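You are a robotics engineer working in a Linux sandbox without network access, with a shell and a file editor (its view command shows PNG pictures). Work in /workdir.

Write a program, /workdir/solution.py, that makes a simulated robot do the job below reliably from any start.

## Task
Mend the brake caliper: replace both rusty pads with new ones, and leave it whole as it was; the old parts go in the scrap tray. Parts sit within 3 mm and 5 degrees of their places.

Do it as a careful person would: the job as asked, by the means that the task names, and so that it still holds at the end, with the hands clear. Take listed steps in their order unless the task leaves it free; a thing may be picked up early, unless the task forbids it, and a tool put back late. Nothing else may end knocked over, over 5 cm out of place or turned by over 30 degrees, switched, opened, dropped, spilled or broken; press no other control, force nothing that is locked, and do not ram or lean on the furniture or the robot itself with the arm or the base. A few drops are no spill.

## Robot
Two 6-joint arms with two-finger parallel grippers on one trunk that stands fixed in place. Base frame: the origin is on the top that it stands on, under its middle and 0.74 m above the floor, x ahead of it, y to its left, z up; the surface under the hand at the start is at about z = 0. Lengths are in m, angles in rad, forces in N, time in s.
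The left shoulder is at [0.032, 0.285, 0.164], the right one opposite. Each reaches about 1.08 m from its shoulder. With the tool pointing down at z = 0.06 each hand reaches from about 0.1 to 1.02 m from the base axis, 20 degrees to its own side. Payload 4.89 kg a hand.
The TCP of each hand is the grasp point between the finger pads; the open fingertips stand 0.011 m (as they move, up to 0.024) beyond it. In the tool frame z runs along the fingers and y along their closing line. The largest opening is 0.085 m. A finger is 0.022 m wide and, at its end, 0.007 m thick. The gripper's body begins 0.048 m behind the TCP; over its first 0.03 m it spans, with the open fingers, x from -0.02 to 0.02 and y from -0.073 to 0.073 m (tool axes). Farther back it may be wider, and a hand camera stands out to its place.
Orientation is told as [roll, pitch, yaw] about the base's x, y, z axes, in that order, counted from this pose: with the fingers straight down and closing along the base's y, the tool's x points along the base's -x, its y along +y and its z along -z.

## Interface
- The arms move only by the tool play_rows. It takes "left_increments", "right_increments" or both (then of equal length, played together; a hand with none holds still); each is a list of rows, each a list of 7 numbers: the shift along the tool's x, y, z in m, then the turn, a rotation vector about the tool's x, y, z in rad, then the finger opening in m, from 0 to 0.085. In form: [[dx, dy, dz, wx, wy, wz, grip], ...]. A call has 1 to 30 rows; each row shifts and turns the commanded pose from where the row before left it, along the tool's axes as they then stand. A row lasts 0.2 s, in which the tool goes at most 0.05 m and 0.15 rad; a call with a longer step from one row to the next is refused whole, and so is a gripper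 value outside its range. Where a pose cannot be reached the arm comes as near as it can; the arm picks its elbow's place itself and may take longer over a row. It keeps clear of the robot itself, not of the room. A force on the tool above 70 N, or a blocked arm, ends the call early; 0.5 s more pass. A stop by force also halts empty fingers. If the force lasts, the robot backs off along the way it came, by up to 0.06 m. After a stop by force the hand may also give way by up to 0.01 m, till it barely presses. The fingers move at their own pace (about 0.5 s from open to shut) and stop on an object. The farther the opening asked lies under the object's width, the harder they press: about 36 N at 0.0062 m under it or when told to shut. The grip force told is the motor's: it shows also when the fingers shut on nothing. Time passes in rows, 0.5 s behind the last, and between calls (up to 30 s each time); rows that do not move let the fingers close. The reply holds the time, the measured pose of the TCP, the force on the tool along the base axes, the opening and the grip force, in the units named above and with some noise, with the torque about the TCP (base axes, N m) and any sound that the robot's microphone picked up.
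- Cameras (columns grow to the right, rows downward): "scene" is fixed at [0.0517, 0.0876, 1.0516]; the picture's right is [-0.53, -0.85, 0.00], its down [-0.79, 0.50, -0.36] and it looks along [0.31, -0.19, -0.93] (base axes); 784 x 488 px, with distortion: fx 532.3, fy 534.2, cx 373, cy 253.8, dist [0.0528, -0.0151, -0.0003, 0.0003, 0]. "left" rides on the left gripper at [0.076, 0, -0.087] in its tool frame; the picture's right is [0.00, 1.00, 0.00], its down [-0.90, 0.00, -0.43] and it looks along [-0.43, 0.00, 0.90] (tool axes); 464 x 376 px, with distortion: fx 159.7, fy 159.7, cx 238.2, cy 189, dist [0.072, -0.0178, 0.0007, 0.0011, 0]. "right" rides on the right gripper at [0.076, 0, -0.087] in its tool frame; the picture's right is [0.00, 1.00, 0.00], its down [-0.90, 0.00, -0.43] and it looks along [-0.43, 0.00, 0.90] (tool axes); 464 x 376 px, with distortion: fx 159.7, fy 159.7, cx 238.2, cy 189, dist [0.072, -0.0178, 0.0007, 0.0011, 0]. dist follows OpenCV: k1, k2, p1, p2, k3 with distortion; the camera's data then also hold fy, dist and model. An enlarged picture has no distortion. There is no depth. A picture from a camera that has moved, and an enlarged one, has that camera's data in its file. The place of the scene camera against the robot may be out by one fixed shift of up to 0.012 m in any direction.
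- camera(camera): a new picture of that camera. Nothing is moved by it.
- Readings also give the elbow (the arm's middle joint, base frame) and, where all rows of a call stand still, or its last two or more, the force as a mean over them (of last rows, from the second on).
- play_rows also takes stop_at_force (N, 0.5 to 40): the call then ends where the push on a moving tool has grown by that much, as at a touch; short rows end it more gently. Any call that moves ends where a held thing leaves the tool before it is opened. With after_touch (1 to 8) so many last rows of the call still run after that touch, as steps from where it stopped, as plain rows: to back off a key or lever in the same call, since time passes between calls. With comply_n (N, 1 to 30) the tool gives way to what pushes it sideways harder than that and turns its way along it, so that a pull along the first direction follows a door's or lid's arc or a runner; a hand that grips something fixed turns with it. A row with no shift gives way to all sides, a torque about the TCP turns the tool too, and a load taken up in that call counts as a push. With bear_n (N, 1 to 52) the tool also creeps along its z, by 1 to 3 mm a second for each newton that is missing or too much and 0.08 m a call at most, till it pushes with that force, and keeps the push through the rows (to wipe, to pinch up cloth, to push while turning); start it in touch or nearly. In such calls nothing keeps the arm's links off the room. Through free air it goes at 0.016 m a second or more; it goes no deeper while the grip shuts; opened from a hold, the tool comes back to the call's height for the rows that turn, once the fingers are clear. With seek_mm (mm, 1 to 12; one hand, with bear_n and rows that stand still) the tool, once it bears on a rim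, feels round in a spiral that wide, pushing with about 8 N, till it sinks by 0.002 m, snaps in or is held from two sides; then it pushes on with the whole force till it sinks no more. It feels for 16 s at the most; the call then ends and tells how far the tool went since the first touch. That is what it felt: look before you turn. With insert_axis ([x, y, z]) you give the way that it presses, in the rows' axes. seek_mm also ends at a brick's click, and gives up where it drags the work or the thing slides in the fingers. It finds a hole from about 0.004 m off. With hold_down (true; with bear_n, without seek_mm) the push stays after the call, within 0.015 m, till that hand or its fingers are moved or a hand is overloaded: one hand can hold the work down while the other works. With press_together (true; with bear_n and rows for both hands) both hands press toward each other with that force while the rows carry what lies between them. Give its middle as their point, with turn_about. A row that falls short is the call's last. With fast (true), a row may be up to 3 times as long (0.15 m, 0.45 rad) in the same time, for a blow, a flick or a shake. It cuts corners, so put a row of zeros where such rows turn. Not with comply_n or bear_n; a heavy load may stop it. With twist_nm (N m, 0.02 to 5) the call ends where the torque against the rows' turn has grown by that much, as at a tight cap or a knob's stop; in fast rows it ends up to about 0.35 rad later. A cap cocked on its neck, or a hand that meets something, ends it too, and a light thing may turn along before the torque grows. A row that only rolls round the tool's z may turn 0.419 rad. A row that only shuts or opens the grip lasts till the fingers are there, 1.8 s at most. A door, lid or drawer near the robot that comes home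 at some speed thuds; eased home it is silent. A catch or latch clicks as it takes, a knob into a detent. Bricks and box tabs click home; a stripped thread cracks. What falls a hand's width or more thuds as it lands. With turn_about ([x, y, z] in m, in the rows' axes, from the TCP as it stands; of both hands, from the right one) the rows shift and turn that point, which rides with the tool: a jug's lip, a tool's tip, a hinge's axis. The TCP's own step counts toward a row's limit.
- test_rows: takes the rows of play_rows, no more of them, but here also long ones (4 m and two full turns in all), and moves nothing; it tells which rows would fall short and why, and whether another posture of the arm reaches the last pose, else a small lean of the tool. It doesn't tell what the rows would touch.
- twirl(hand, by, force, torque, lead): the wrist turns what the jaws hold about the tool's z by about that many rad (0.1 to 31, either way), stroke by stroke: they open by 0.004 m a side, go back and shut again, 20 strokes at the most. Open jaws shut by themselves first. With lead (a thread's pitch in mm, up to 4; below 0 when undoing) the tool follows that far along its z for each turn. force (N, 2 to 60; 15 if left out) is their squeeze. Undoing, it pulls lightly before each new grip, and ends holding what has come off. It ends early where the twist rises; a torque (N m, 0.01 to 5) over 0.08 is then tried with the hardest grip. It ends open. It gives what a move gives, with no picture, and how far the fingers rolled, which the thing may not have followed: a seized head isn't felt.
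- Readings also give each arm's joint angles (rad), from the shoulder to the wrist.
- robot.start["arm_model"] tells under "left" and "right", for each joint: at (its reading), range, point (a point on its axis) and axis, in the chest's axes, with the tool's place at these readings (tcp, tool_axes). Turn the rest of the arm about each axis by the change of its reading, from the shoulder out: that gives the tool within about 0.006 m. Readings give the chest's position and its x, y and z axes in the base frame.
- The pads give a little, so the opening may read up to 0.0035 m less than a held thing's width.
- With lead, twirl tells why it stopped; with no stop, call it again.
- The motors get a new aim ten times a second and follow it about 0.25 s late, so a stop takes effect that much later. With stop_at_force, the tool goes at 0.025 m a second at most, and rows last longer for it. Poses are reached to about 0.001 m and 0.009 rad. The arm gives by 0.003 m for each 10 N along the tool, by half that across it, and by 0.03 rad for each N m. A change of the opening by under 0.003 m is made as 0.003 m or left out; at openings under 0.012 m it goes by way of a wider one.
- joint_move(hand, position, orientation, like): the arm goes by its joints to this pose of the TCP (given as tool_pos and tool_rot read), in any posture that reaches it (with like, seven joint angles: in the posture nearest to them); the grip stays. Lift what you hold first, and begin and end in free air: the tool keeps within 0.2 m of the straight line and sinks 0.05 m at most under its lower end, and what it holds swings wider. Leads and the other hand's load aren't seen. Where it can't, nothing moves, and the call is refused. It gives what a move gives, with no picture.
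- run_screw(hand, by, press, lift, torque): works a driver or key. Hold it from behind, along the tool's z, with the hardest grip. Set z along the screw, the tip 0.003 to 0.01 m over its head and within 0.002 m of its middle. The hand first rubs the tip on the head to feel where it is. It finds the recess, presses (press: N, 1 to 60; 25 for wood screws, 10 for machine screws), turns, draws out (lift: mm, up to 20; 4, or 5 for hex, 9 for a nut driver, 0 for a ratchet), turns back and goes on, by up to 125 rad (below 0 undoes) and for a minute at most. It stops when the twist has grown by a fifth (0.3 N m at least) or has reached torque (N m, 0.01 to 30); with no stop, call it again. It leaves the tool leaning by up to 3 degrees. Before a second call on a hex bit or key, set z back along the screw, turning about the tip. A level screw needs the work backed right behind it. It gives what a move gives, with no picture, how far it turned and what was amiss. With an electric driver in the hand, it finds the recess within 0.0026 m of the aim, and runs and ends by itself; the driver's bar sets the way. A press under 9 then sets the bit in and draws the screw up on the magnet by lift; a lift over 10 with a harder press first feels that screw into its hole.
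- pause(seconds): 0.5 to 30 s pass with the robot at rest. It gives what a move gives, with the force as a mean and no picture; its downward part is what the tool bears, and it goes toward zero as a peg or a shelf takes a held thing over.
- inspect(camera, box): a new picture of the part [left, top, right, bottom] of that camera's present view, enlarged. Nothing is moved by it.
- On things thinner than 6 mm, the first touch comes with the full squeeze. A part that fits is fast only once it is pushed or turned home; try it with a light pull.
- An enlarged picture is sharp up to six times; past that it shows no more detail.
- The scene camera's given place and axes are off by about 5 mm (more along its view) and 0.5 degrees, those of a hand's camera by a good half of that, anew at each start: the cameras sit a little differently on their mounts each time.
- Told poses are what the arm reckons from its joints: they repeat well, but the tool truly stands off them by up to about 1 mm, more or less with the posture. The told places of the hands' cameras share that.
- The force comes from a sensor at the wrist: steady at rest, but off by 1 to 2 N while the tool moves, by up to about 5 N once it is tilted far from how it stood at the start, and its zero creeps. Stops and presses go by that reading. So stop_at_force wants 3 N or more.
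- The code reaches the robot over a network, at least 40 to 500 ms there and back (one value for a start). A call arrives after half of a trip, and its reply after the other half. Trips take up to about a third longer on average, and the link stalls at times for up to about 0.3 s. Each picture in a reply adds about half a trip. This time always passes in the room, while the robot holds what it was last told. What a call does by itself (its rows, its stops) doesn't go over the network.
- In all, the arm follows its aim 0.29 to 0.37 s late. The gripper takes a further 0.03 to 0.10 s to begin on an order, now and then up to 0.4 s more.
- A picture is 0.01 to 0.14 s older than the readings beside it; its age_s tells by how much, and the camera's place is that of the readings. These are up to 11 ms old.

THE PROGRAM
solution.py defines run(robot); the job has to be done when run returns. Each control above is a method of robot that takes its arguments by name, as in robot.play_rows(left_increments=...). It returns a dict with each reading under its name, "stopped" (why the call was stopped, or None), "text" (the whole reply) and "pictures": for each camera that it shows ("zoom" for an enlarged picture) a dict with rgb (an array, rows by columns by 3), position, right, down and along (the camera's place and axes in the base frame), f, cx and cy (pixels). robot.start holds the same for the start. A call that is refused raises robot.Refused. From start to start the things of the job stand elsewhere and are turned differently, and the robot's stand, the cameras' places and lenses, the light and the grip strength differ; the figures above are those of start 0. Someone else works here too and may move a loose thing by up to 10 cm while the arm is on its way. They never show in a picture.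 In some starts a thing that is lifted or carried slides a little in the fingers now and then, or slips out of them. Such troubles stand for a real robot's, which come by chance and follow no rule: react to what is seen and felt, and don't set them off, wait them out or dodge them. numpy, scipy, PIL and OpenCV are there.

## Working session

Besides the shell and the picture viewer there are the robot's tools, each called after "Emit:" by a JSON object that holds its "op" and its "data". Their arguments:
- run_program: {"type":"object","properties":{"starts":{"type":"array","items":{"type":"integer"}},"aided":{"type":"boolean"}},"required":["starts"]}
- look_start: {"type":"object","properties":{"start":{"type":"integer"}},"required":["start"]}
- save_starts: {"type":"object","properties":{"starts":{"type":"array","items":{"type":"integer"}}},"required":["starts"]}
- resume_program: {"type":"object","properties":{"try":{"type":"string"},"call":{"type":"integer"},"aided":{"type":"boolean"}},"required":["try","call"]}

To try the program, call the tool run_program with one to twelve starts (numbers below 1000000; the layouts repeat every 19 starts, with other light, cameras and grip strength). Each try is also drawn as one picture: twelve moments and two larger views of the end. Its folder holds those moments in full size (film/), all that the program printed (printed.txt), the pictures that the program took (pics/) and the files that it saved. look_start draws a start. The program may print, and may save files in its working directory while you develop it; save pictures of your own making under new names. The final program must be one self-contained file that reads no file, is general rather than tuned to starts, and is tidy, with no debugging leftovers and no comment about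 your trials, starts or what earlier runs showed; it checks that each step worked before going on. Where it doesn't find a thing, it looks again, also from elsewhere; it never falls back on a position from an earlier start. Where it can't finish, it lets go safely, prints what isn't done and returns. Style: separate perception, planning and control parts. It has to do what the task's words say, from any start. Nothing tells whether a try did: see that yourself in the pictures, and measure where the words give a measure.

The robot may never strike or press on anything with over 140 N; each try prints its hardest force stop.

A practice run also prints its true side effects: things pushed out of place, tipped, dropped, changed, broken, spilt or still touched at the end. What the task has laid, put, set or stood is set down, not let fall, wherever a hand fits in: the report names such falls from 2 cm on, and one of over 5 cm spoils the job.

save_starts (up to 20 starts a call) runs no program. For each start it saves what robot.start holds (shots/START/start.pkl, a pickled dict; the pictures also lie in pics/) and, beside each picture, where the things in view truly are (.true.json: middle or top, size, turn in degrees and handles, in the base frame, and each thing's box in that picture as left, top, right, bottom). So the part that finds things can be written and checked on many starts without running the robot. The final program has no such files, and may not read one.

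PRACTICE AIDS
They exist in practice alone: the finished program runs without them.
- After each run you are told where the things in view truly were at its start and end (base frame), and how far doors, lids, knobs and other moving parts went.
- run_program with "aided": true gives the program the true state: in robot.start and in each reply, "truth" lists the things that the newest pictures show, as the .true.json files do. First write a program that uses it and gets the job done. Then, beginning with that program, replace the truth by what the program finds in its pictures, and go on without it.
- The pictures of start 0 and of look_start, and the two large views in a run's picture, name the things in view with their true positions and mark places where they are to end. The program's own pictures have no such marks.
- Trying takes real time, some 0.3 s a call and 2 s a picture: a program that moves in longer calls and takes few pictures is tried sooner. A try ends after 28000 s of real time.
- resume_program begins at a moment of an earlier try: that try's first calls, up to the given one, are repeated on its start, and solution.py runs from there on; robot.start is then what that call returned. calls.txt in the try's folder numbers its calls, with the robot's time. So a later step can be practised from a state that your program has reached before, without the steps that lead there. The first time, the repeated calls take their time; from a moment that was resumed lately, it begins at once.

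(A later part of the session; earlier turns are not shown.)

```bash
cd /workdir && cat src/40_control.py src/45_crew.py src/55_handler.py
```

```text
# ==========================================================================================
# Control: moving one arm, and both without getting in each other's way
# ==========================================================================================

EMPTY = 0.9 * MM   # fingers that shut this far hold nothing


class Setback(Exception):
    """A step went wrong in a way that another look and another try may put right."""


class Arm:
    """One arm with its gripper and camera.  aim is the pose that was last commanded."""

    def __init__(self, robot, side, readings):
        self.robot, self.side, self.readings = robot, side, readings
        self.sign = 1 if side == 'left' else -1
        self.lens = Lens()
        self.role = 'work'
        self.gripping = False
        self.opening = min(self.width, WIDEST)
        self.aim = self.pose

    @property
    def pose(self):
        rotation = Rotation.from_euler('xyz', self.readings[f'{self.side}_tool_rot'])
        return pose(self.readings[f'{self.side}_tool_pos'], rotation.as_matrix() @ DOWN)

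    @property
    def force(self):
        return np.array(self.readings[f'{self.side}_contact_force'])

    @property
    def width(self):
        return self.readings[f'{self.side}_gripper_width']

    @property
    def hand(self):
        return hand(self.width, self.pose)

    def increments(self, poses):
        steps = [inverse(a) @ b for a, b in zip([self.aim, *poses], poses)]
        rows = [np.r_[step[:3, 3], rotvec(step[:3, :3]), self.opening].tolist() for step in steps]
        return {f'{self.side}_increments': rows}

    def call(self, control, **arguments):
        try:
            return getattr(self.robot, control)(**arguments)
        except self.robot.Refused as refusal:
            raise Setback(f'the robot refused: {refusal}') from refusal

    def play(self, poses, **options):
        """Run through the poses, a row for each.  Returns False if a touch ended the move."""
        for first in range(0, len(poses), 30):
            part = poses[first:first + 30]
            reply = self.call('play_rows', **self.increments(part), **options)
            self.readings.update(reply)
            self.aim = self.pose if reply['stopped'] else part[-1]
            if reply['stopped'] and 'as much as was asked' not in reply['stopped']:
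                raise Setback(f'the {self.side} arm {reply["stopped"]}')
            if self.gripping and self.width < EMPTY:
                raise Setback(f'the {self.side} hand has lost what it held')
            if reply['stopped']:
                return False
        return True

    def reaches(self, goals):
        """Whether the arm could go through these poses from where it is."""
        poses = [between(a, b, share, self.sign)
                 for a, b in zip([self.aim, *goals], goals) for share in (0.5, 1)]
        return 'short' not in self.call('test_rows', **self.increments(poses))['text']

    def fly(self, corners):
        """Go through free air from corner to corner, easing in and out."""
        poses = []
        for a, b in zip([self.aim, *corners], corners):
            distance, degrees = apart(a, b)
            count = int(np.ceil(max(distance / 0.022, degrees / 5, np.sqrt(distance / 0.006))))
            shares = (1 - np.cos(np.linspace(0, np.pi, count + 1)[1:])) / 2
            poses += [between(a, b, share, self.sign) for share in shares]
        self.play(poses + corners[-1:])
        distance, degrees = apart(self.pose, corners[-1])
        self.aim = self.pose
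        if distance > 0.012 or degrees > 4:
            raise Setback(f'the {self.side} arm did not get where it was sent')

    def slide(self, goal, pace=4 * MM, touch=None):
        """Go slowly along a line, pace a row.  Returns False at a touch of that force."""
        distance, degrees = apart(self.aim, goal)
        count = int(np.ceil(max(distance / pace, degrees / 2, 1)))
        poses = [between(self.aim, goal, (k + 1) / count, self.sign) for k in range(count)]
        return self.play(poses + [goal], **({'stop_at_force': touch} if touch else {}))

    def settle(self, goal):
        """Bring the tool exactly to a goal close by, in free air."""
        for _ in range(3):
            distance, degrees = apart(self.pose, goal)
            self.aim = self.pose
            if distance < 0.45 * MM and degrees < 0.3:
                return
            self.slide(goal)

    def feel_way(self, goal, axes):
        """Go to the goal against the last of the axes; after a touch, try again a little aside
        along the other two.  Returns whether the tool got there."""
        out = axes[:, 2]
        for aside in [(0, 0), (1, 0), (-1, 0), (0, 1.6), (0, -1.6), (2, 0), (-2, 0), (0, 3), (0, -3)]:
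            trial = shifted(goal, axes[:, :2] @ aside * MM)
            if any(aside):
                short = (self.pose - goal)[:3, 3] @ out
                self.slide(shifted(self.aim, 3 * MM * out))
                self.settle(shifted(trial, (short + 3 * MM) * out))
            if self.slide(trial, 1.5 * MM, touch=5):
                return True
        return False

    def haul(self, goal):
        """Bring the tool to the goal against a steady drag, under which the arm gives.  It stops
        where the drag grows."""
        for stroke, touch in ((0.012, 28), (0.1, 8), (0.1, 8), (0.1, 8)):
            lack = (goal - self.pose)[:3, 3]
            step = unit(lack) * min(np.linalg.norm(lack), stroke)
            if np.linalg.norm(lack) < 0.9 * MM or not self.slide(shifted(self.aim, step), touch=touch):
                return

    def set_opening(self, opening):
        self.opening, self.gripping = opening, False
        self.play([self.aim] * 3)
        self.gripping = opening == 0 and self.width > EMPTY

    def ease(self, force=(0, 0, 0)):
        """Give way, while in contact, till the tool feels that force and no other."""
        for _ in range(4):
            excess = self.force - force
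            if np.linalg.norm(excess) < 2.5:
                return
            self.slide(shifted(self.aim, excess * 0.18 * MM), 2 * MM)

    def hold_down(self, force):
        """Press straight down on what the fingertips touch, and keep the push."""
        self.ease(force * Z)
        self.play([self.aim] * 4, bear_n=force, hold_down=True,
                  insert_axis=(-self.aim[2, :3]).tolist())

    def photograph(self, points):
        """An enlarged picture that takes in the points."""
        whole = self.robot.start['pictures'][self.side]
        size = np.array(whole['rgb'].shape[1::-1])
        local = apply(inverse(self.pose @ CAMERA), points)
        flat = local[:, :2] / np.maximum(local[:, 2:], 0.02)
        bend = 1 + whole['dist'][0] * np.minimum(np.sum(flat ** 2, axis=1, keepdims=True), 1)
        pixels = np.clip(flat * bend * whole['f'] + [whole['cx'], whole['cy']], 0, size)
        half = size / 2 * np.clip(1.2 * max(np.ptp(pixels, axis=0) / size), 1 / 6, 1)
        middle = np.clip((pixels.min(0) + pixels.max(0)) / 2, half, size - half)
        window = np.r_[middle - half, middle + half].round().astype(int).tolist()
        return self.call('inspect', camera=self.side, box=window)['pictures']['zoom']


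class Crew:
    """Both arms.  One works while the other rests, watches, holds the caliper or offers a part."""

    def __init__(self, robot, bench):
        readings = dict(robot.start)
        self.left, self.right = Arm(robot, 'left', readings), Arm(robot, 'right', readings)
        self.arms = (self.left, self.right)
        self.bench = bench

    def other(self, arm):
        return self.right if arm is self.left else self.left

    def load(self, arm):
        return next(iter(self.bench.held_by(arm)), None)

    def make_way(self, arm, goal):
        """Send the other arm to rest, unless it has a part to play and isn't in the way."""
        other = self.other(arm)
        trespass = other.sign * (goal[1, 3] - self.bench.caliper.pose[1, 3]) > 0.11
        if other.role == 'work' or (trespass and other.role != 'offer'):
            self.rest(other)

    def travel(self, arm, goal, opening=None, role='work'):
        """Bring the arm, with what it holds, clear of everything to the goal."""
        if role in ('work', 'hold'):
            self.make_way(arm, goal)
        if arm.role == 'hold':
            arm.slide(shifted(arm.aim, 0.03 * Z))
            arm.slide(arm.aim @ pose(-0.07 * Z), 0.01)
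            arm.aim = arm.pose
        arm.role, load = 'work', self.load(arm)
        if opening is not None and load is None:
            arm.opening = opening
        skin = hand(max(arm.width, arm.opening)).shape.skin
        if load is not None:
            held = apply(load.place, load.shape.skin)
            skin = np.vstack([skin, held, held + 0.012 * Z])
        distance, degrees = apart(arm.aim, goal)
        descent = max(ABOVE_ALL - apply(goal, skin)[:, 2].min(), 0) * (distance > 0.1)
        if distance > 3 * MM or degrees > 1:
            corners = route(skin, arm.aim, shifted(goal, descent * Z), self.bench.obstacles(arm),
                            self.other(arm).hand, arm.sign)
            if corners is None:
                raise Setback(f'there is no clear way for the {arm.side} arm')
            arm.fly(corners)
        if descent and not arm.slide(goal, 5 * MM, touch=7):
            arm.slide(shifted(goal, descent * Z))
            self.bench.doubt()
            raise Setback(f'the {arm.side} hand met something on its way down')
        arm.role = role

    def rest(self, arm):
        """Take the arm up and out of the way, to its own side."""
        if arm.role != 'rest':
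            yaw = eased_yaw(arm.aim, arm.sign)
            goal = pose((0.6, INBOARD * arm.sign, 0.38), turn(Z, yaw) @ DOWN)
            self.travel(arm, goal, role='rest')

    def post_watch(self, arm):
        """Have the arm's camera look at the top of the caliper from the side."""
        caliper = self.bench.caliper.pose
        goal = viewpoint(apply(caliper, 0.15 * Z), 0.27,
                         heading(caliper[:3, 0]) - 115 * arm.sign, 60)
        if arm.role != 'watch' or apart(arm.pose, goal)[0] > 0.015:
            self.travel(arm, goal, 0.0, 'watch')

    def hold_caliper(self):
        """Have the left hand press the caliper onto the bench."""
        arm, caliper = self.left, self.bench.caliper.pose
        if arm.role == 'hold' and arm.force[2] > 30:
            return
        rotation = caliper[:3, :3] @ turn(Z, -90) @ turn(Y, -45) @ DOWN
        goal = pose(apply(caliper, (0.04, 0.06, 0.12)), rotation) @ pose(-fingertip(0) * Z)
        self.travel(arm, shifted(goal, 0.04 * Z), 0.0, 'hold')
        if not arm.slide(shifted(goal, 4 * MM * Z), touch=5):
            raise Setback('the left hand met something above the caliper')
        if arm.slide(shifted(goal, -8 * MM * Z), MM, touch=4):
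            raise Setback('the left hand did not meet the caliper')
        arm.hold_down(45)
        if arm.force[2] < 30:
            raise Setback('the left hand has no hold on the caliper')


class Handler:
    """Takes parts up, passes them from hand to hand, and leaves them again."""

    def __init__(self, bench, crew, lookout):
        self.bench, self.crew, self.lookout = bench, crew, lookout
        self.failures = collections.Counter()

    def fetch(self, part, goals, arms):
        """Get the part into one of the arms' hands, the first if it can, so that it can go to
        one of the goals.  Returns the arm and that goal."""
        for _ in range(4):
            plan = next(self.direct_plans(part, goals, arms), None)
            if plan is not None:
                arm, grasp, goal = plan
                self.take(arm, part, grasp)
                return arm, goal
            plan = next(self.relay_plans(part, goals, arms[0]), None)
            if plan is None:
                break
            self.hand_over(part, *plan)
        if not self.bench.in_hand(part):
            self.bench.lose(part)
        raise Setback(f'no hand can take the {part.shape.name} to its place')

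    def holds(self, arm, part):
        """The grasps with which the arm has the part or could take it, best first."""
        if part.support is arm:
            return [Grasp(inverse(part.place), arm.width, min(arm.width + 0.012, WIDEST), 0)]
        if self.bench.in_hand(part):
            return []
        self.crew.make_way(arm, part.pose)
        grasps = [grasp._replace(cost=grasp.cost + 2 * self.failures[part, grasp.pose.tobytes()])
                  for grasp in grasps_of(part.shape)]
        return takings(part, grasps, self.bench.obstacles(part), arm.sign)

    def direct_plans(self, part, goals, arms):
        for arm in arms:
            pairs = leavings(self.holds(arm, part), goals, self.bench.obstacles(part), arm.sign)
            for grasp, goal in itertools.islice(pairs, 8):
                if arm.reaches([part.pose @ grasp.pose, goal.pose @ grasp.pose]):
                    yield arm, grasp, goal

    def relay_plans(self, part, goals, last_arm):
        pairs = leavings(grasps_of(part.shape), goals, self.bench.obstacles(part),
                         last_arm.sign)
        lasts = [grasp for grasp, _ in itertools.islice(pairs, 4)]
        for giver, taker in itertools.permutations((self.crew.other(last_arm), last_arm)):
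            pairs = relays(part.shape, self.holds(giver, part)[:12], lasts)
            for first, second in itertools.islice(pairs, 8):
                grasps = (first, second) if giver is self.crew.left else (second, first)
                place = meeting_place(part.shape, *grasps)
                if (giver.reaches([part.pose @ first.pose, place @ first.pose])
                        and taker.reaches([shifted(place, 0.1 * taker.sign * Y) @ second.pose])):
                    yield giver, first, place @ first.pose, second

    def hand_over(self, part, giver, first, offer, second):
        """Take the part with one hand, offer it in the air, and take it over with the other."""
        taker = self.crew.other(giver)
        self.crew.rest(taker)
        self.take(giver, part, first)
        self.crew.travel(giver, offer, role='offer')
        try:
            self.grip(taker, part, second)
            giver.set_opening(first.opening)
            giver.slide(giver.aim @ pose(-HOVER * Z))
        finally:
            giver.role = 'work'
        self.crew.rest(giver)

    def take(self, arm, part, grasp):
        if part.support is not arm:
            self.grip(arm, part, grasp)
            self.lift(arm, part, grasp)

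    def grip(self, arm, part, grasp):
        """Come to the part, look at it once more, and shut the fingers on it."""
        hover = pose(-HOVER * Z)
        arm.opening = grasp.opening
        self.lookout.check(part, arm, part.pose @ grasp.pose @ hover)
        goal = part.pose @ grasp.pose
        arm.slide(goal @ hover)
        if arm.slide(goal @ pose(-5 * MM * Z), touch=5):
            arm.settle(goal @ pose(-5 * MM * Z))
            arm.slide(goal, MM, touch=4)
        if apart(arm.pose, goal)[0] < 3 * MM:
            arm.set_opening(0.0)
            if arm.gripping and abs(arm.width - grasp.width) < 3.5 * MM:
                part.place, part.support = inverse(grasp.pose), arm
                return
            arm.set_opening(grasp.opening)
        arm.slide(goal @ hover)
        self.failures[part, grasp.pose.tobytes()] += 1
        raise Setback(f'the fingers did not get hold of the {part.shape.name}')

    def lift(self, arm, part, grasp):
        """Raise the part straight up till it is clear of what it stood in."""
        skin, others = apply(part.pose, part.shape.skin), self.bench.known(arm)
        rise = next((rise for rise in np.arange(0.02, ABOVE_ALL, 0.01)
                     if gap(skin + rise * Z, others) > 0.012), ABOVE_ALL)
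        start = arm.aim
        if not arm.slide(shifted(start, rise * Z), touch=12):
            arm.slide(start, touch=20)
            self.let_go(arm, part)
            self.failures[part, grasp.pose.tobytes()] += 1
            raise Setback(f'the {part.shape.name} is caught')

    def set_down(self, arm, part, goal):
        """Carry the part to the goal, lower it till it touches, and leave it there."""
        tool = goal.pose @ inverse(part.place)
        self.crew.travel(arm, shifted(tool, 0.035 * Z))
        if arm.slide(shifted(tool, -0.012 * Z), 1.5 * MM, touch=4):
            arm.slide(shifted(tool, 0.035 * Z))
            raise Setback(f'nothing was felt under the {part.shape.name}')
        self.let_go(arm, part, goal.rest)

    def take_stock(self, arm, part):
        """A part that the fingers no longer feel is missing; a pin in its boss is left there."""
        arm.set_opening(0.0)
        if not arm.gripping:
            self.bench.lose(part)
        elif part.shape is PIN and self.bench.boss_of(part) is not None:
            self.let_go(arm, part)

    def let_go(self, arm, part, rest=None):
        """Open the fingers and draw them away.  The part stays, or comes to rest as told."""
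        arm.ease()
        self.bench.record(part, part.pose if rest is None else rest)
        arm.set_opening(release(arm.aim, arm.width))
        arm.slide(arm.aim @ pose(-HOVER * Z), 5 * MM)
```

```bash
cd /workdir && cat src/50_lookout.py src/60_job.py
```

```text
# ==========================================================================================
# The job: looking for the things, and the steps of the repair
# ==========================================================================================

OVERVIEW_HEIGHT = 0.45


def ball(centre, radius):
    return centre + radius * np.vstack([np.eye(3), -np.eye(3)])


def pin_place(head, axis):
    """The place of a pin with its head there, pointing along the axis, and with its y level."""
    side = unit(np.cross(Z, axis))
    return pose(head, np.c_[unit(axis), side, np.cross(unit(axis), side)])


def strayings(part, bench):
    """Where the part may have got unnoticed: the part at some such places, how far it may be from
    them, and the frame in which that is counted."""
    if part.shape is not PIN:
        places = [shifted(part.pose, slip * MM * Z) for slip in range(-24, 25, 3)]
    else:
        places = [part.pose @ pose(slip * MM * X, turn(Y, droop))
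                  for slip in range(-20, 21, 4) for droop in range(-6, 13, 3)]
    spread, hinge = FREE, None
    if bench.in_hand(part):
        spread, hinge = PINCHED, part.support.pose
    elif part.shape is PIN and bench.boss_of(part) is not None:
        spread, hinge = HINGED, bench.caliper.pose @ bench.boss_of(part) @ BOSS
        places = [hinge @ pose(rotation=turn(Y, -droop)) @ pose(-out * MM * X) @ inverse(BOSS)
                  for out in range(0, 85, 4) for droop in range(0, 1 + out // 5, 3)]
    return [part.at(place) for place in places], spread, hinge


def landings(part, bench):
    """The part at places where it may have come down without tumbling."""
    places = [shifted(part.pose, -fall * Z) for fall in np.arange(0, part.foot + 0.005, 0.005)]
    outward = -X if part.shape is PIN else Z
    places += [bench.caliper.pose @ seat @ pose(out * MM * outward)
               for seat in SEATS[part.shape] for out in range(0, 90, 5)]
    return [part.at(place) for place in places + [bench.stand.pose @ slot for slot in STAND_SLOTS]]


def attitudes(shape):
    """Rotations that cover the ways in which a part may lie."""
    if shape is PIN:
        return [turn(Z, yaw) @ turn(Y, tip) for yaw in range(0, 360, 5)
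                for tip in (-60, -30, -10, 2, 15, 35, 60)]
    tips = (0, 115, 180) if shape is PLATE else (-90, 0, 90)
    at_rest = [turn(Z, yaw) @ turn(Y, tip) for yaw in range(0, 360, 10) for tip in tips]
    return at_rest + list(Rotation.random(400, random_state=0).as_matrix())


class Lookout:
    """Keeps what is known about the bench up to date, with the cameras on the hands."""

    def __init__(self, bench, crew):
        self.bench, self.crew = bench, crew

    def view(self, arm, points):
        screens = [each.hand for each in self.crew.arms] + [Thing(TRUNK, pose())]
        strays = [part.shape.paint for part in self.bench.parts if part in self.bench.missing]
        return View(arm.photograph(points), arm.lens, screens, strays)

    def view_from(self, arm, tool, points):
        self.crew.travel(arm, tool)
        return self.view(arm, points)

    def whole(self, thing):
        return together(thing, self.bench.held_by(thing))

    def calibrate(self, arm):
        """Learn how the arm's camera sits on its mount, from views all round the caliper."""
        caliper, sign = self.bench.caliper, arm.sign
        self.inspect(caliper, arm)
        top = apply(caliper.pose, 0.1 * Z)
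        tools = [shifted(viewpoint(top, 0.22, 0), aside * sign * Y) for aside in (-0.04, 0.11)]
        tools += [viewpoint(top, 0.3, -70 * sign, 30), viewpoint(top, 0.2, -160 * sign)]
        views = [self.view_from(arm, tool, ball(top, 0.08)) for tool in tools]
        others = self.bench.known(caliper)
        found = fit_with_mount(self.whole(caliper), views, others)
        if min(edge_share(found, [view], others) for view in views) < 0.45:
            arm.lens.mount = np.zeros(6)
            raise Setback('the views of the caliper do not agree')
        self.bench.record(caliper, found.pose)

    # ----- things whose place is roughly known -----

    def inspect(self, thing, arm):
        """Go and check the thing from above."""
        yaw = eased_yaw(arm.aim, arm.sign)
        self.check(thing, arm, inboard(viewpoint(thing.centre, 0.2 + thing.shape.radius, yaw)))

    def check(self, thing, arm, tool, landmark=None):
        """Look from the tool pose, and correct the places of the thing and of what it rests on,
        or of a landmark.  A part is seen a second time: by the other hand if that is at the
        caliper, else from a step aside."""
        bench, helper = self.bench, self.crew.other(arm)
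        if not bench.in_hand(thing):
            landmark = thing if thing in bench.supports else thing.support
        helped = landmark is bench.caliper and (
            helper.role == 'watch' or (helper.role == 'hold' and thing.support is arm))
        tools = [tool] if helped or thing is landmark else [sidestep(tool, arm.sign), tool]
        if tool is arm.aim:
            tools.reverse()
        points = np.vstack([apply(guess.pose, guess.shape.points)
                            for guess in strayings(thing, bench)[0]])
        if landmark is not None:
            body = landmark.shape.points
            points = np.vstack([points, apply(landmark.pose, body[body[:, 2] > 0.02])])
        views = [self.view_from(arm, each, points) for each in tools]
        if landmark is not None:
            self.follow_support(landmark, views)
        if thing is landmark:
            return
        if helped:
            views.append(self.view(helper, points))
            align(views[-1], self.whole(landmark), bench.known(landmark))
        self.follow_part(thing, views)

    def follow_support(self, support, views):
        whole = self.whole(support)
        evidence = Evidence(whole.shape, views, self.bench.known(support), support.centre, 0)
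        self.note(support, evidence.best([whole, evidence.centred(whole, LEVEL)], LEVEL))

    def follow_part(self, part, views):
        """Find the part near its place.  A slight change in its tilt is put down to the pictures."""
        bench = self.bench
        guesses, spread, hinge = strayings(part, bench)
        centres = np.array([guess.centre for guess in guesses])
        evidence = Evidence(part.shape, views, bench.known(part), centres.mean(0),
                            np.ptp(centres, axis=0).max() / 2)
        found = evidence.best(guesses, spread, hinge)
        if found and part.shape is not PIN and angle(found.pose[2, :3], part.pose[2, :3]) < 2.5:
            untilted = part.at(shifted(part.pose, found.centre - part.centre))
            found = evidence.best([untilted], np.minimum(spread, UNTILTED), hinge) or found
        if bench.in_hand(part):
            found = found or self.pinpoint(part, views, part.centre)
        self.note(part, found)

    def note(self, thing, found):
        """Move the thing to where it was found; if it wasn't, it is missing."""
        bench = self.bench
        if found is None:
            if not bench.in_hand(thing):
                bench.lose(thing)
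            raise Setback(f'the {thing.shape.name} is not where it was expected')
        place = found.pose
        if thing.shape is PIN:
            place = pin_place(place[:3, 3], place[:3, 0])
            if bench.drawn(found) < PIN_THREADED:
                place = bench.caliper.pose @ bench.boss_of(found) @ pose(-bench.drawn(found) * X)
        if bench.in_hand(thing):
            thing.place = inverse(thing.support.pose) @ place
        else:
            bench.record(thing, place)

    # ----- things that are missing -----

    def find(self, thing):
        """Search the bench for a thing, beginning where it was last known to be."""
        recognise = self.recognise_part if thing in self.bench.parts else self.recognise_support
        for station in stations(thing.centre):
            arm = self.crew.left if station[1] > 0.12 else self.crew.right
            self.crew.rest(self.crew.other(arm))
            tool = inboard(viewpoint(station, OVERVIEW_HEIGHT, 0))
            found = recognise(thing, arm, self.view_from(arm, tool, ball(station, 0.17)))
            if found is not None:
                self.note(thing, found)
                return
        raise Setback(f'the {thing.shape.name} is nowhere to be seen')

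    def recognise_support(self, support, arm, overview):
        whole, others = self.whole(support), self.bench.known(support)
        if support.shape is TRAY:
            rims = rectangles(overview, (0.165, 0.205), 0.028, others, 3)
            guesses = [whole.at(grounded(TRAY, rim, 0)) for rim in rims]
            return Evidence(TRAY, [overview], others, None, 0).best(guesses, LEVEL)
        for spot in unexplained_spots(support.shape, overview, others)[:4]:
            spot = overview.on_level(overview.project(spot), 1.5 * support.shape.middle[2])
            view = self.view(arm, ball(spot, support.shape.radius + 0.02))
            evidence = Evidence(whole.shape, [view], others, spot, 0.02)
            guesses = [evidence.centred(whole.at(pose(spot * (1, 1, 0), turn(Z, yaw))), LEVEL)
                       for yaw in range(-90, 90, 5)]
            found = evidence.best(guesses, LEVEL)
            if found is not None:
                return found
        return None

    def recognise_part(self, part, arm, overview):
        spots = [spot for spot in unexplained_spots(part.shape, overview, self.bench.known(part))
                 if 0.03 < spot[0] < self.bench.far_end() + 0.15]
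        for spot in sorted(spots, key=lambda spot: np.linalg.norm((spot - part.centre)[:2]))[:3]:
            above = viewpoint(np.maximum(spot, (0.2, -1, 0)), OVERVIEW_HEIGHT - 0.06 - spot[2], 0)
            views = [self.view_from(arm, inboard(shifted(above, offset)),
                                    ball(spot, part.shape.radius + 0.03))
                     for offset in (0.15 * Y, 0.1 * X, -0.15 * Y)]
            found = self.pinpoint(part, views, spot)
            if found is not None:
                return found
        return None

    def pinpoint(self, part, views, spot):
        """The part as the views show it near the spot, lying in any way; or None."""
        shape = part.shape
        evidence = Evidence(shape, views, self.bench.known(part), spot, 0.04)
        guesses = [part.at(pose(spot - rotation @ shape.middle, rotation))
                   for rotation in attitudes(shape)]
        return evidence.best(evidence.sifted(guesses) + landings(part, self.bench), FREE)


class Job:
    """The steps of the repair.  Each checks its own result, and raises Setback if it fails."""

    TRIES = 6

    def __init__(self, robot):
        self.bench = Bench()
        self.crew = Crew(robot, self.bench)
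        self.lookout = Lookout(self.bench, self.crew)
        self.handler = Handler(self.bench, self.crew, self.lookout)
        self.uncalibrated = [self.crew.left, self.crew.right]

    def mend(self):
        """Do step after step till a last look finds nothing left to do; False if tries run out."""
        steps = {'find': self.lookout.find, 'survey': self.survey, 'draw': self.draw,
                 'lay aside': self.lay_aside, 'scrap': self.scrap, 'seat': self.seat,
                 'push home': self.push_home, 'review': self.review}
        tries = collections.Counter()
        while True:
            action, thing = next_step(self.bench) or ('review', self.bench.caliper)
            if self.uncalibrated and action != 'find':
                action, thing = 'survey', self.bench.caliper
            tries[action, thing] += 1
            if tries[action, thing] > self.TRIES:
                return False
            print(f'{action}: {thing.shape.name}')
            if self.attempt(steps[action], thing) and action == 'review':
                if not self.bench.undone():
                    return True

    def attempt(self, step, subject):
        """Do the step; returns whether it went without a setback."""
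        try:
            step(subject)
            return True
        except Setback as setback:
            print(f'  {setback}')
        for part in filter(self.bench.in_hand, self.bench.parts):
            with contextlib.suppress(Setback):
                self.handler.take_stock(part.support, part)
        return False

    def finish(self):
        """Lay down what a hand still holds, and take both hands clear."""
        for part in self.bench.parts * 2:
            if self.bench.in_hand(part):
                self.attempt(self.lay_aside, part)
        for arm in self.crew.arms[::-1] * 2:
            self.attempt(self.crew.rest, arm)

    def survey(self, _):
        while self.uncalibrated:
            self.lookout.calibrate(self.uncalibrated[0])
            self.uncalibrated.pop(0)

    def review(self, _):
        """Look once more at every part."""
        for pad in self.bench.rusty_pads:
            self.lookout.inspect(pad, self.crew.left)
        self.look_over_caliper()

    def look_over_caliper(self):
        bench, crew = self.bench, self.crew
        crew.post_watch(crew.left)
        self.lookout.inspect(bench.caliper, crew.right)
        for part in bench.held_by(bench.caliper):
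            self.lookout.check(part, crew.right, crew.right.aim)

    # ----- the plate and the pads -----

    def lay_aside(self, part):
        """Put the part on the bench."""
        crew = self.crew
        crew.rest(crew.left)
        arm, goal = self.handler.fetch(part, bench_goals(self.bench, part), [crew.right, crew.left])
        self.handler.set_down(arm, part, goal)
        self.lookout.check(part, arm, arm.aim)

    def scrap(self, pad):
        """Lay the pad in the tray, as that stands when the hand has got there."""
        arm, _ = self.handler.fetch(pad, tray_goals(self.bench, pad), self.crew.arms)
        self.lookout.inspect(self.bench.tray, arm)
        arm, goal = self.handler.fetch(pad, tray_goals(self.bench, pad), self.crew.arms)
        self.handler.set_down(arm, pad, goal)
        self.lookout.inspect(pad, arm)

    def present(self, part, arms):
        """Bring the part before a free seat, and see how it lies in the fingers.  Returns the arm
        and the seat's pose."""
        caliper = self.bench.caliper
        before = caliper.pose
        arm, goal = self.handler.fetch(part, seat_goals(self.bench, part), arms)
        seat, first = inverse(before) @ goal.rest, way_in(part.shape)[0]
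        self.crew.travel(arm, caliper.pose @ seat @ first @ inverse(part.place))
        if part.shape is not PIN:
            self.crew.post_watch(self.crew.other(arm))
        self.lookout.check(part, arm, arm.aim, caliper)
        arm.settle(caliper.pose @ seat @ first @ inverse(part.place))
        return arm, caliper.pose @ seat

    def seat(self, part):
        """Put a new pad or the plate into the caliper."""
        crew = self.crew
        if part.support is not crew.left:
            crew.post_watch(crew.left)
        arm, seat = self.present(part, [crew.right, crew.left])
        self.feed(arm, part, seat)
        arm.slide(shifted(arm.aim, (seat - part.pose)[2, 3] * Z - 0.01 * Z), 1.5 * MM, touch=7)
        self.handler.let_go(arm, part, seat)
        self.lookout.check(part, arm, arm.aim)

    def feed(self, arm, part, seat):
        """Lead the part along its way in.  Where it runs against something, try a little to the
        side; if that is no use, take it out again."""
        tools = [seat @ place @ inverse(part.place) for place in way_in(part.shape)]
        axes = seat[:3, :3] @ turn(Y, -90 * (part.shape is PIN))
        for index, tool in enumerate(tools[1:]):
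            if not arm.feel_way(tool, axes):
                for passed in tools[index::-1]:
                    arm.slide(passed, touch=15)
                raise Setback(f'the {part.shape.name} does not go in')

    # ----- the pins -----

    def draw(self, pin):
        """Pull the pin back till it is clear of the pads, and leave it in its boss."""
        arm, seat = self.take_pin(pin)
        arm.haul(seat @ pose(-PIN_DRAWN * X) @ inverse(pin.place))
        self.leave_pin(arm, pin)

    def push_home(self, pin):
        """Thread the pin through the pads, and press its head against the boss."""
        if self.bench.drawn(pin) > PIN_THREADED:
            arm, seat = self.take_pin(pin)
            arm.haul(seat @ pose(-PIN_GUIDED * X) @ inverse(pin.place))
            self.level_pin(arm)
            arm.haul(shifted(arm.pose, (self.bench.drawn(pin) - PIN_THREADED / 2) * seat[:3, 0]))
            self.leave_pin(arm, pin)
        self.press_pin(pin)
        if not self.bench.is_done(pin):
            self.look_over_caliper()
            raise Setback('the pin has not gone home')

    def take_pin(self, pin):
        """Hold the caliper, and the pin level in a boss.  Returns the arm and the seat's pose."""
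        self.crew.hold_caliper()
        arm, boss = self.crew.right, self.bench.boss_of(pin)
        if boss is None:
            return self.start_pin(pin)
        self.handler.grip(arm, pin, PIN_GRASP)
        seat = self.bench.caliper.pose @ boss
        arm.slide(seat @ pose(-self.bench.drawn(pin) * X) @ inverse(pin.place), 2 * MM)
        return arm, seat

    def start_pin(self, pin):
        """Put the tip of a loose pin into a boss.  Returns the arm and the seat's pose."""
        arm, seat = self.present(pin, [self.crew.right])
        if self.crew.left.role != 'hold':
            raise Setback('the left hand had to leave the caliper')
        self.feed(arm, pin, seat)
        return arm, seat

    def level_pin(self, arm):
        """Feel how far the boss lets the held pin's head rise and sink, and keep it halfway."""
        arm.ease()
        start, rises = arm.aim, []
        for way in (Z, -Z):
            arm.slide(shifted(start, 7 * MM * way), MM, touch=6)
            rises.append((arm.pose - start)[2, 3])
        arm.slide(shifted(start, np.mean(rises) * Z), MM)

    def leave_pin(self, arm, pin):
        self.handler.let_go(arm, pin)
        self.lookout.check(pin, arm, arm.aim)

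    def press_pin(self, pin):
        """Push the pin's head in with the side of the shut fingers."""
        self.crew.hold_caliper()
        arm, boss = self.crew.right, self.bench.boss_of(pin)
        if boss is None:
            raise Setback('the pin is not in its boss')
        seat = self.bench.caliper.pose @ boss
        head = pose(pin.pose[:3, 3], seat[:3, :3])
        behind = head @ pose(-8 * MM * X) @ PIN_PRESS
        self.crew.travel(arm, behind @ pose(-HOVER * Z), 0.0)
        if arm.slide(behind, touch=5):
            arm.slide(head @ pose(3 * MM * X) @ PIN_PRESS, 2 * MM)
            arm.haul(seat @ pose(1.2 * MM * X) @ PIN_PRESS)
            arm.slide(shifted(arm.pose, -6 * MM * seat[:3, 0]))
        arm.slide(arm.aim @ pose(-HOVER * Z), 6 * MM)
        self.lookout.check(pin, arm, arm.aim)


def run(robot):
    job = Job(robot)
    mended = job.mend()
    job.finish()
    for part in job.bench.undone():
        print(f'Not done: a {part.shape.name} is not in its place.')
    print('The caliper is mended.' if mended else 'The job could not be finished and checked.')
```

```bash
cd /workdir && cat src/20_vision.py src/25_search.py
```

```text
# ==========================================================================================
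# Perception: pictures, colours, and fitting the shapes to them
# ==========================================================================================

# Hue range and least saturation of the paints, with the bench taken as grey.
HUES = {'red': (-16, 8, 0.36), 'rust': (8.5, 24, 0.26), 'wood': (24, 41, 0.25),
        'brass': (38, 85, 0.2), 'blue': (195, 240, 0.38)}
# The colours that may be taken for a paint.
LOOKALIKES = {paint: (paint, 'any') for paint in HUES}
LOOKALIKES['steel'] = ('steel', 'any', 'black', 'iron', 'lining', 'blue')

# How far a fit may shift (m) and turn (rad) a thing, or a camera on its mount.
LEVEL = np.array([0.03, 0.03, 1e-5, 1e-5, 1e-5, 0.5])
UNTILTED = np.array([0.02, 0.02, 0.02, 1e-5, 1e-5, 0.3])
FREE = np.array([0.02, 0.02, 0.02, 0.3, 0.3, 0.3])
PINCHED = np.array([0.02, 1e-4, 0.02, 1e-4, 0.3, 1e-4])   # in the frame of the holding tool
HINGED = np.array([0.02, 2e-4, 2e-4, 1e-5, 0.1, 0.02])    # in the frame of a pin's boss
MOUNT_PLAY = np.array([0.002, 0.002, 0.003, 0.004, 0.004, 0.004])

LEAST_LIKENESS = 0.55


def bench_tint(rgb):
    """The colour of the bench in a picture that shows much of it, with green as 1."""
    hsv = cv2.cvtColor(rgb, cv2.COLOR_RGB2HSV)
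    grey = rgb[(hsv[..., 1] < 95) & (hsv[..., 2] > 50) & (hsv[..., 2] < 210)].astype(float)
    return np.median(grey / grey[:, 1:2], axis=0) if len(grey) else np.ones(3)


def hue_layer(balanced, low, high, least):
    hue, saturation, value = cv2.split(cv2.cvtColor(balanced, cv2.COLOR_RGB2HSV))
    off = np.abs((hue - (low + high) / 2 + 180) % 360 - 180)
    return (np.clip(0.5 + ((high - low) / 2 - off) / 5, 0, 1)
            * np.clip(0.5 + (saturation - least) / 0.14, 0, 1)
            * np.clip((saturation * value - 0.03) / 0.04, 0, 1))


def steel_layer(balanced):
    """Steel is a grey that is a little bluer than the bench."""
    red, green, blue = cv2.split(np.log(cv2.GaussianBlur(balanced, (0, 0), 1) + 0.03))
    blueness = blue - (red + green) / 2
    return (np.clip((blueness - 0.025) / 0.035, 0, 1) * np.clip((0.32 - blueness) / 0.1, 0, 1)
            * np.clip((0.2 - np.abs(red - green)) / 0.08, 0, 1))


class Lens:
    """What is learnt about one camera: its colour cast, and how it sits on its mount."""

    def __init__(self):
        self.tint = None
        self.mount = np.zeros(6)


class View:
    """One picture without distortion.  screens are the robot's parts that hide some of it, and
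    strays are the paints of missing parts, which may hide anything."""

    def __init__(self, picture, lens, screens, strays):
        axes = np.array([picture['right'], picture['down'], picture['along']]).T
        self.told = pose(picture['position'], Rotation.from_matrix(axes).as_matrix())
        self.focal = picture['f']
        self.middle = np.array([picture['cx'], picture['cy']])
        self.rgb = np.asarray(picture['rgb'], np.uint8)
        self.size = np.array(self.rgb.shape[1::-1])
        self.lens, self.screens, self.strays = lens, screens, strays
        if lens.tint is None:
            lens.tint = bench_tint(self.rgb)
        balanced = (self.rgb / (255 * lens.tint)).astype(np.float32)
        self.balanced = cv2.GaussianBlur(balanced, (0, 0), 0.7)
        self.layers = {}

    @property
    def pose(self):
        return self.told @ nudge(self.lens.mount)

    @property
    def eye(self):
        return self.pose[:3, 3]

    def project(self, points):
        local = apply(inverse(self.pose), points)
        return local[..., :2] / np.maximum(local[..., 2:], MM) * self.focal + self.middle

    def rays(self, pixels):
        """The directions of the pixels, each of depth 1."""
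        flat = (np.atleast_2d(pixels) - self.middle) / self.focal
        return np.c_[flat, np.ones(len(flat))] @ self.pose[:3, :3].T

    def on_level(self, pixel, height):
        """Where the pixel lies if it shows something at that height."""
        ray = self.rays(pixel)[0]
        return self.eye + ray * (height - self.eye[2]) / min(ray[2], -MM)

    def scale(self, point):
        """Pixels to the metre at that point."""
        return self.focal / max(apply(inverse(self.pose), point)[2], 0.02)

    def shows(self, pixels, border=0):
        return np.all((pixels >= border) & (pixels <= self.size - 1 - border), axis=-1)

    def layer(self, paint):
        """How surely (0 to 1) each pixel has the paint."""
        if paint not in self.layers:
            layer = (hue_layer(self.balanced, *HUES[paint]) if paint in HUES
                     else steel_layer(self.balanced))
            glint = np.ones((5, 5) if paint == 'brass' else (1, 1))
            self.layers[paint] = cv2.morphologyEx(layer, cv2.MORPH_CLOSE, glint)
        return self.layers[paint]


def sample(layer, pixels):
    """The layer's values at a table (rows x columns x 2) of pixels."""
    return cv2.remap(layer, pixels.astype(np.float32), None, cv2.INTER_LINEAR,
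                     borderMode=cv2.BORDER_REPLICATE)


def lattice(xs, ys):
    return np.stack(np.meshgrid(xs, ys), axis=-1)


def first_hits(things, eye, rays, margin=0.0):
    """The depth and the colour of what each ray meets first."""
    depth, colour = np.full(len(rays), np.inf), np.full(len(rays), '', '<U8')
    ways = rays / np.linalg.norm(rays, axis=1, keepdims=True)
    for thing in things:
        near = np.flatnonzero(np.linalg.norm(np.cross(ways, thing.centre - eye), axis=1)
                              < thing.shape.radius + 2 * margin)
        if len(near):
            hits = thing.hits(eye, rays[near], margin)
            nearer = hits.min(1) < depth[near]
            depth[near[nearer]] = hits.min(1)[nearer]
            colour[near[nearer]] = thing.shape.colours[hits.argmin(1)[nearer]]
    return depth, colour


def outline(thing, view, others, spacing):
    """Points of the thing where its paint should end in the view, and the outward directions."""
    eye, shape, frame = view.eye, thing.shape, thing.pose
    points, normals, owners = [], [], []
    for index, solid in enumerate(shape.solids):
        if solid.colour not in (shape.paint, 'lining'):
            continue
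        corners = apply(frame, solid.points)
        pixels = view.project(corners)
        ring = cv2.convexHull(pixels.astype(np.float32), returnPoints=False)[:, 0]
        ends = np.roll(ring, -1)
        sides = pixels[ends] - pixels[ring]
        lengths = np.linalg.norm(sides, axis=1) + 1e-9
        run = np.r_[0, np.cumsum(lengths)]
        marks = np.arange(0.5, run[-1], max(spacing, run[-1] / 400))
        side = np.searchsorted(run, marks) - 1
        share = ((marks - run[side]) / lengths[side])[:, None]
        points.append(corners[ring[side]] * (1 - share) + corners[ends[side]] * share)
        normals.append(sides[side, ::-1] * [1, -1] / lengths[side, None])
        owners.append(np.full(len(marks), index))
    points, normals, owners = np.vstack(points), np.vstack(normals), np.concatenate(owners)
    shown = view.shows(view.project(points), 3)
    points, normals, owners = points[shown], normals[shown], owners[shown]

    own = thing.hits(eye, points - eye, 0.5 * MM)
    own[np.arange(len(owners)), owners] = np.inf
    depth, behind = first_hits([*others, *view.screens], eye, points - eye, 0.3 * MM)
    behind = np.where(own.min(1) < depth, shape.colours[own.argmin(1)], behind)
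    painted = shape.colours[owners] == shape.paint
    edge = (painted != (behind == shape.paint)) | (shape.paint == 'steel')
    keep = edge & (np.minimum(depth, own.min(1)) > 1)
    return points[keep], np.where(painted[:, None], normals, -normals)[keep]


def find_edges(view, paint, pixels, normals, reach):
    """How far along each direction the paint truly ends, and how plainly (0 to 1).  That is where
    the picture changes most, close to where the paint gives out."""
    steps = np.arange(-reach - 3, reach + 4)

    def fall(layer):
        line = sample(layer, pixels[:, None] + steps[:, None] * normals[:, None])
        return (line[:, :-4] + line[:, 1:-3] - line[:, 3:-1] - line[:, 4:]) / 2

    change = np.linalg.norm(fall(view.balanced), axis=2)
    if paint in HUES:
        plain = cv2.dilate(fall(view.layer(paint)), np.ones((1, 5)))
    elif paint == 'steel':
        change = np.hypot(change, 0.1 * fall(view.layer(paint)))
        plain = change / (change + 0.12)
    else:
        plain = -fall(np.log(view.balanced.mean(2) + 0.05))
    before, here, after = change[:, :-2], change[:, 1:-1], change[:, 2:]
    plain = np.clip((plain[:, 1:-1] - 0.2) / 0.4, 0, 1) * (here >= before) * (here >= after)
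    misses = steps[3:-3] + np.clip(
        0.5 * (after - before) / np.maximum(2 * here - before - after, 1e-6), -0.5, 0.5)
    best = (plain * here / (here + 0.12) * np.exp(-0.5 * (misses / reach) ** 2)).argmax(1)
    return misses[np.arange(len(best)), best], plain[np.arange(len(best)), best]


def edge_equations(thing, views, others, reach):
    """Misses of the outline (pixels), their weights, and how they change with the thing's
    pose (about its centre, in base axes) and with the camera's mount."""
    parts = [(np.zeros(0), np.zeros(0), np.zeros((0, 6)), np.zeros((0, 6)))]
    for view in views:
        span = int(np.clip(reach * view.scale(thing.centre), 3, 40))
        points, normals = outline(thing, view, others, 4 + span / 4)
        if len(points):
            misses, plain = find_edges(view, thing.shape.paint, view.project(points), normals, span)
            local = apply(inverse(view.pose), points)
            slope = np.c_[normals, -np.sum(normals * local[:, :2], 1) / local[:, 2]]
            slope *= view.focal / local[:, 2:]
            in_base = slope @ view.pose[:3, :3].T
            parts.append((misses, plain, np.c_[in_base, np.cross(points - thing.centre, in_base)],
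                          -np.c_[slope, np.cross(local, slope)]))
    return [np.concatenate(part) for part in zip(*parts)]


def robust_step(slopes, misses, weights, offset, spread):
    """The step that best closes the misses, while offset + step stays about within spread."""
    step = np.zeros(len(spread))
    for _ in range(4):
        left = misses - slopes @ step
        usual = max(1.5 * np.median(np.abs(left[weights > 0])), 0.8) if weights.any() else 1.0
        trust = weights / (1 + (left / (2 * usual)) ** 2) / (3 * usual) ** 2
        step = np.linalg.solve(slopes.T @ (slopes * trust[:, None]) + np.diag(spread ** -2.0),
                               slopes.T @ (misses * trust) - offset / spread ** 2)
    return step


def moved(thing, step):
    """The thing after a shift and a turn about its centre."""
    return thing.at(pose(thing.centre) @ nudge(step) @ pose(-thing.centre) @ thing.pose)


def fit(thing, views, others, spread, reach=6 * MM, hinge=None):
    """The thing at the place nearby where its outline best suits the views.  The spread is counted
    in the frame of the hinge, or else from the thing's centre."""
    hinge = pose(thing.centre) if hinge is None else hinge
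    offset, basis = np.zeros(6), np.kron(np.eye(2), hinge[:3, :3])
    basis[:3, 3:] = np.cross(hinge[:3, :3].T, thing.centre - hinge[:3, 3]).T
    for span in np.geomspace(reach, 0.8 * MM, 7):
        misses, weights, slopes, _ = edge_equations(thing, views, others, span)
        step = robust_step(slopes @ basis, misses, weights, offset, spread)
        thing, offset = moved(thing, basis @ step), offset + step
    return thing


def fit_with_mount(thing, views, others):
    """Fit a thing that stands on the bench together with the mount of the views' camera."""
    lens = views[0].lens
    for span in np.geomspace(8 * MM, 1 * MM, 8):
        misses, weights, by_pose, by_mount = edge_equations(thing, views, others, span)
        step = robust_step(np.c_[by_pose, by_mount], misses, weights * 0.2,
                           np.r_[np.zeros(6), lens.mount], np.r_[LEVEL, MOUNT_PLAY])
        thing, lens.mount = moved(thing, step[:6]), lens.mount + step[6:]
    return thing


def align(view, landmark, others):
    """Correct the view's place so that it shows the landmark where that is known to be."""
    seen = fit(landmark, [view], others, MOUNT_PLAY, 4 * MM)
    view.told = landmark.pose @ inverse(seen.pose) @ view.told


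def edge_share(thing, views, others):
    """The share of the thing's outline that lies on an edge in the views."""
    misses, weights, _, _ = edge_equations(thing, views, others, MM)
    return np.sum((weights > 0.3) & (np.abs(misses) < 2.0)) / max(len(misses), 30)


class Patch:
    """A coarse grid of pixels round a spot, to compare guesses with a view's paint quickly."""

    def __init__(self, view, shape, spot, radius, others):
        side = np.linspace(-radius, radius, 96 if shape is PIN else 48)
        pixels = view.project(spot) + lattice(side, side) * view.scale(spot)
        self.eye, self.rays = view.eye, view.rays(pixels.reshape(-1, 2))
        self.cell = (side[1] - side[0]) * view.pose[:3, :2]
        shown = view.shows(pixels)
        for paint in set(view.strays) - {shape.paint}:
            shown &= sample(view.layer(paint), pixels) < 0.5
        depth, colour = (each.reshape(shown.shape) for each in
                         first_hits([*others, *view.screens], self.eye, self.rays, MM))
        self.depth = np.where(shown, depth + 2 * MM, 0)
        self.seen = sample(view.layer(shape.paint), pixels) * shown
        self.unexplained = self.seen * ~np.isin(colour, LOOKALIKES[shape.paint])

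    def expected(self, thing):
        """Where the thing would show its paint, and the surroundings where it would not."""
        depth, colour = (each.reshape(self.depth.shape)
                         for each in first_hits([thing], self.eye, self.rays))
        painted = (colour == thing.shape.paint) & (depth < self.depth)
        near = cv2.dilate(np.uint8(depth < np.inf), np.ones((13, 13))) > 0
        return painted, near & ~painted & (colour != 'any')

    def overlap(self, thing):
        """How many cells both the thing and the view paint, and how many either does."""
        painted, bare = self.expected(thing)
        return np.array([self.seen[painted].sum(), painted.sum() + self.unexplained[bare].sum()])

    def drift(self, thing):
        """The shift across the view that best brings the thing onto the unexplained paint."""
        painted, bare = self.expected(thing)
        reach = len(painted) // 3
        match = cv2.matchTemplate(np.pad(self.unexplained, reach),
                                  np.float32(painted - 0.2 * bare), cv2.TM_CCORR)
        _, peak, _, cell = cv2.minMaxLoc(cv2.GaussianBlur(match, (0, 0), 0.7))
        return self.cell @ (np.array(cell) - reach) * (peak > 1)


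class Evidence:
    """What some views say about a thing of a shape near a spot."""

    def __init__(self, shape, views, others, spot, leeway):
        self.views, self.others = views, others
        self.patches = [Patch(view, shape, spot, shape.radius + leeway, others)
                        for view in views if shape.paint in LOOKALIKES]

    def overlap(self, thing):
        """How well (0 to 1) the thing at its place covers the paint, and keeps out of the bench."""
        both, either = sum(patch.overlap(thing) for patch in self.patches)
        return both / (either + 5) * np.clip(1.1 + thing.foot / 0.03, 0, 1)

    def likeness(self, thing):
        """How well (0 to 1) the thing at its place explains paint and edges."""
        edges = edge_share(thing, self.views, self.others)
        return (2 * self.overlap(thing) + edges) / 3 if self.patches else edges

    def centred(self, thing, spread):
        """The thing shifted onto the paint that it is to explain."""
        stiffness, pull = np.diag((2 * MM / spread[:3]) ** 2), np.zeros(3)
        for patch in self.patches:
            way = unit(thing.centre - patch.eye)
            across = np.eye(3) - np.outer(way, way)
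            stiffness, pull = stiffness + across, pull + across @ patch.drift(thing)
        return thing.at(shifted(thing.pose, np.linalg.solve(stiffness, pull)))

    def sifted(self, guesses):
        """Better guesses from rough ones: the likeliest are turned a little, again and again."""
        chance = np.random.default_rng(0)
        guesses = [self.centred(guess, FREE) for guess in guesses]
        for kept, jolt in ((30, 0.2), (16, 0.12), (8, 0.06)):
            guesses = sorted(guesses, key=self.overlap)[-kept:]
            guesses += [self.centred(moved(guess, np.r_[0, 0, 0, chance.normal(0, jolt, 3)]), FREE)
                        for guess in guesses for _ in range(6)]
        return guesses

    def best(self, guesses, spread, hinge=None):
        """The best fit from the likeliest guesses, or None if it is no good."""
        if len(guesses) > 6:
            guesses = sorted(guesses, key=self.overlap)[-(3 + len(guesses) // 20):]
        fits = [fit(guess, self.views, self.others, spread, 6 * MM, hinge) for guess in guesses]
        found = fit(max(fits, key=self.likeness), self.views, self.others, spread, 3 * MM, hinge)
        return found if self.likeness(found) >= LEAST_LIKENESS else None


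def unexplained_spots(shape, view, others):
    """The places where the view shows the shape's paint on no known thing, largest first."""
    pixels = lattice(*[np.arange(0, size, 2.0) for size in view.size])
    rays = view.rays(pixels.reshape(-1, 2))
    colour = first_hits([*others, *view.screens], view.eye, rays, 3 * MM)[1]
    known = np.isin(colour, LOOKALIKES[shape.paint]).reshape(pixels.shape[:2])
    mask = ((sample(view.layer(shape.paint), pixels) > 0.5) & ~known).astype(np.uint8)
    mask = cv2.morphologyEx(mask, cv2.MORPH_OPEN, np.ones((2, 2)))
    count, labels = cv2.connectedComponents(cv2.dilate(mask, np.ones((7, 7))))
    spots = []
    for label in range(1, count):
        blob = pixels[(labels == label) & (mask > 0)]
        ray = view.rays(blob.mean(0))
        spot = view.on_level(blob.mean(0), 0)
        depth = first_hits(others, view.eye, ray, 0.01)[0][0]
        if np.isfinite(depth):
            spot = view.eye + depth * ray[0]
        size = 2 * np.sqrt(len(blob)) / view.scale(spot)
        if 0.2 < size / shape.radius < 2.5:
            spots.append((size, spot))
    return [spot for _, spot in sorted(spots, key=lambda pair: -pair[0])]


def rectangles(view, size, height, others, count):
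    """The poses of the plainest level rectangles of that size (x, y) and height in the view."""
    cell = np.clip(min(size) / 26, 1.5 * MM, 4 * MM)
    side = np.arange(-0.25, 0.25, cell)
    cells = np.dstack([lattice(side, side), np.zeros((len(side), len(side)))])
    coarse = lattice(*[np.arange(0, length, 4.0) for length in view.size])
    rays = view.rays(coarse.reshape(-1, 2))
    depth = first_hits([*others, *view.screens], view.eye, rays, 3 * MM)[0]
    top = view.eye[2] + np.minimum(depth, 10) * rays[:, 2]
    free = np.float32(np.abs(np.maximum(top, 0) - height + 0.013) < 0.025)
    free = free.reshape(coarse.shape[:2])
    half = np.round(np.array(size) / 2 / cell).astype(int)
    grey, found = np.log(view.balanced.mean(2) + 0.05), []
    for yaw in range(0, 180, 4):
        frame = pose(view.on_level(view.size / 2, height), turn(Z, yaw))
        pixels = view.project(apply(frame, cells))
        plan, valid = sample(grey, pixels), sample(free, pixels / 4) * view.shows(pixels, 2)
        score = (paired_lines(plan, valid, half[0], half[1])
                 * paired_lines(plan.T.copy(), valid.T, half[1], half[0]).T)
        for _ in range(count):
            row, column = np.unravel_index(score.argmax(), score.shape)
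            found.append((score[row, column], frame @ pose(cells[row, column])))
            score[max(row - 4, 0):row + 5, max(column - 4, 0):column + 5] = 0
    distinct = []
    for _, frame in sorted(found, key=lambda pair: -pair[0]):
        if len(distinct) < count and all(apart(frame, other)[0] > 5 * cell for other in distinct):
            distinct.append(frame)
    return distinct


def paired_lines(plan, valid, half_gap, half_length):
    """How plainly straight edges run down the plan on both sides of each cell."""
    across = np.abs(cv2.blur(cv2.Sobel(plan, -1, 1, 0), (1, 7)))
    along = cv2.blur(np.abs(cv2.Sobel(plan, -1, 0, 1)), (1, 7))
    edge = cv2.dilate(across / (across + 3 * along + 0.2), np.ones((1, 3))) * valid
    line = np.pad(cv2.blur(edge, (1, 2 * half_length)), ((0, 0), (half_gap, half_gap)))
    return (line[:, :-2 * half_gap] + 0.1) * (line[:, 2 * half_gap:] + 0.1)
```

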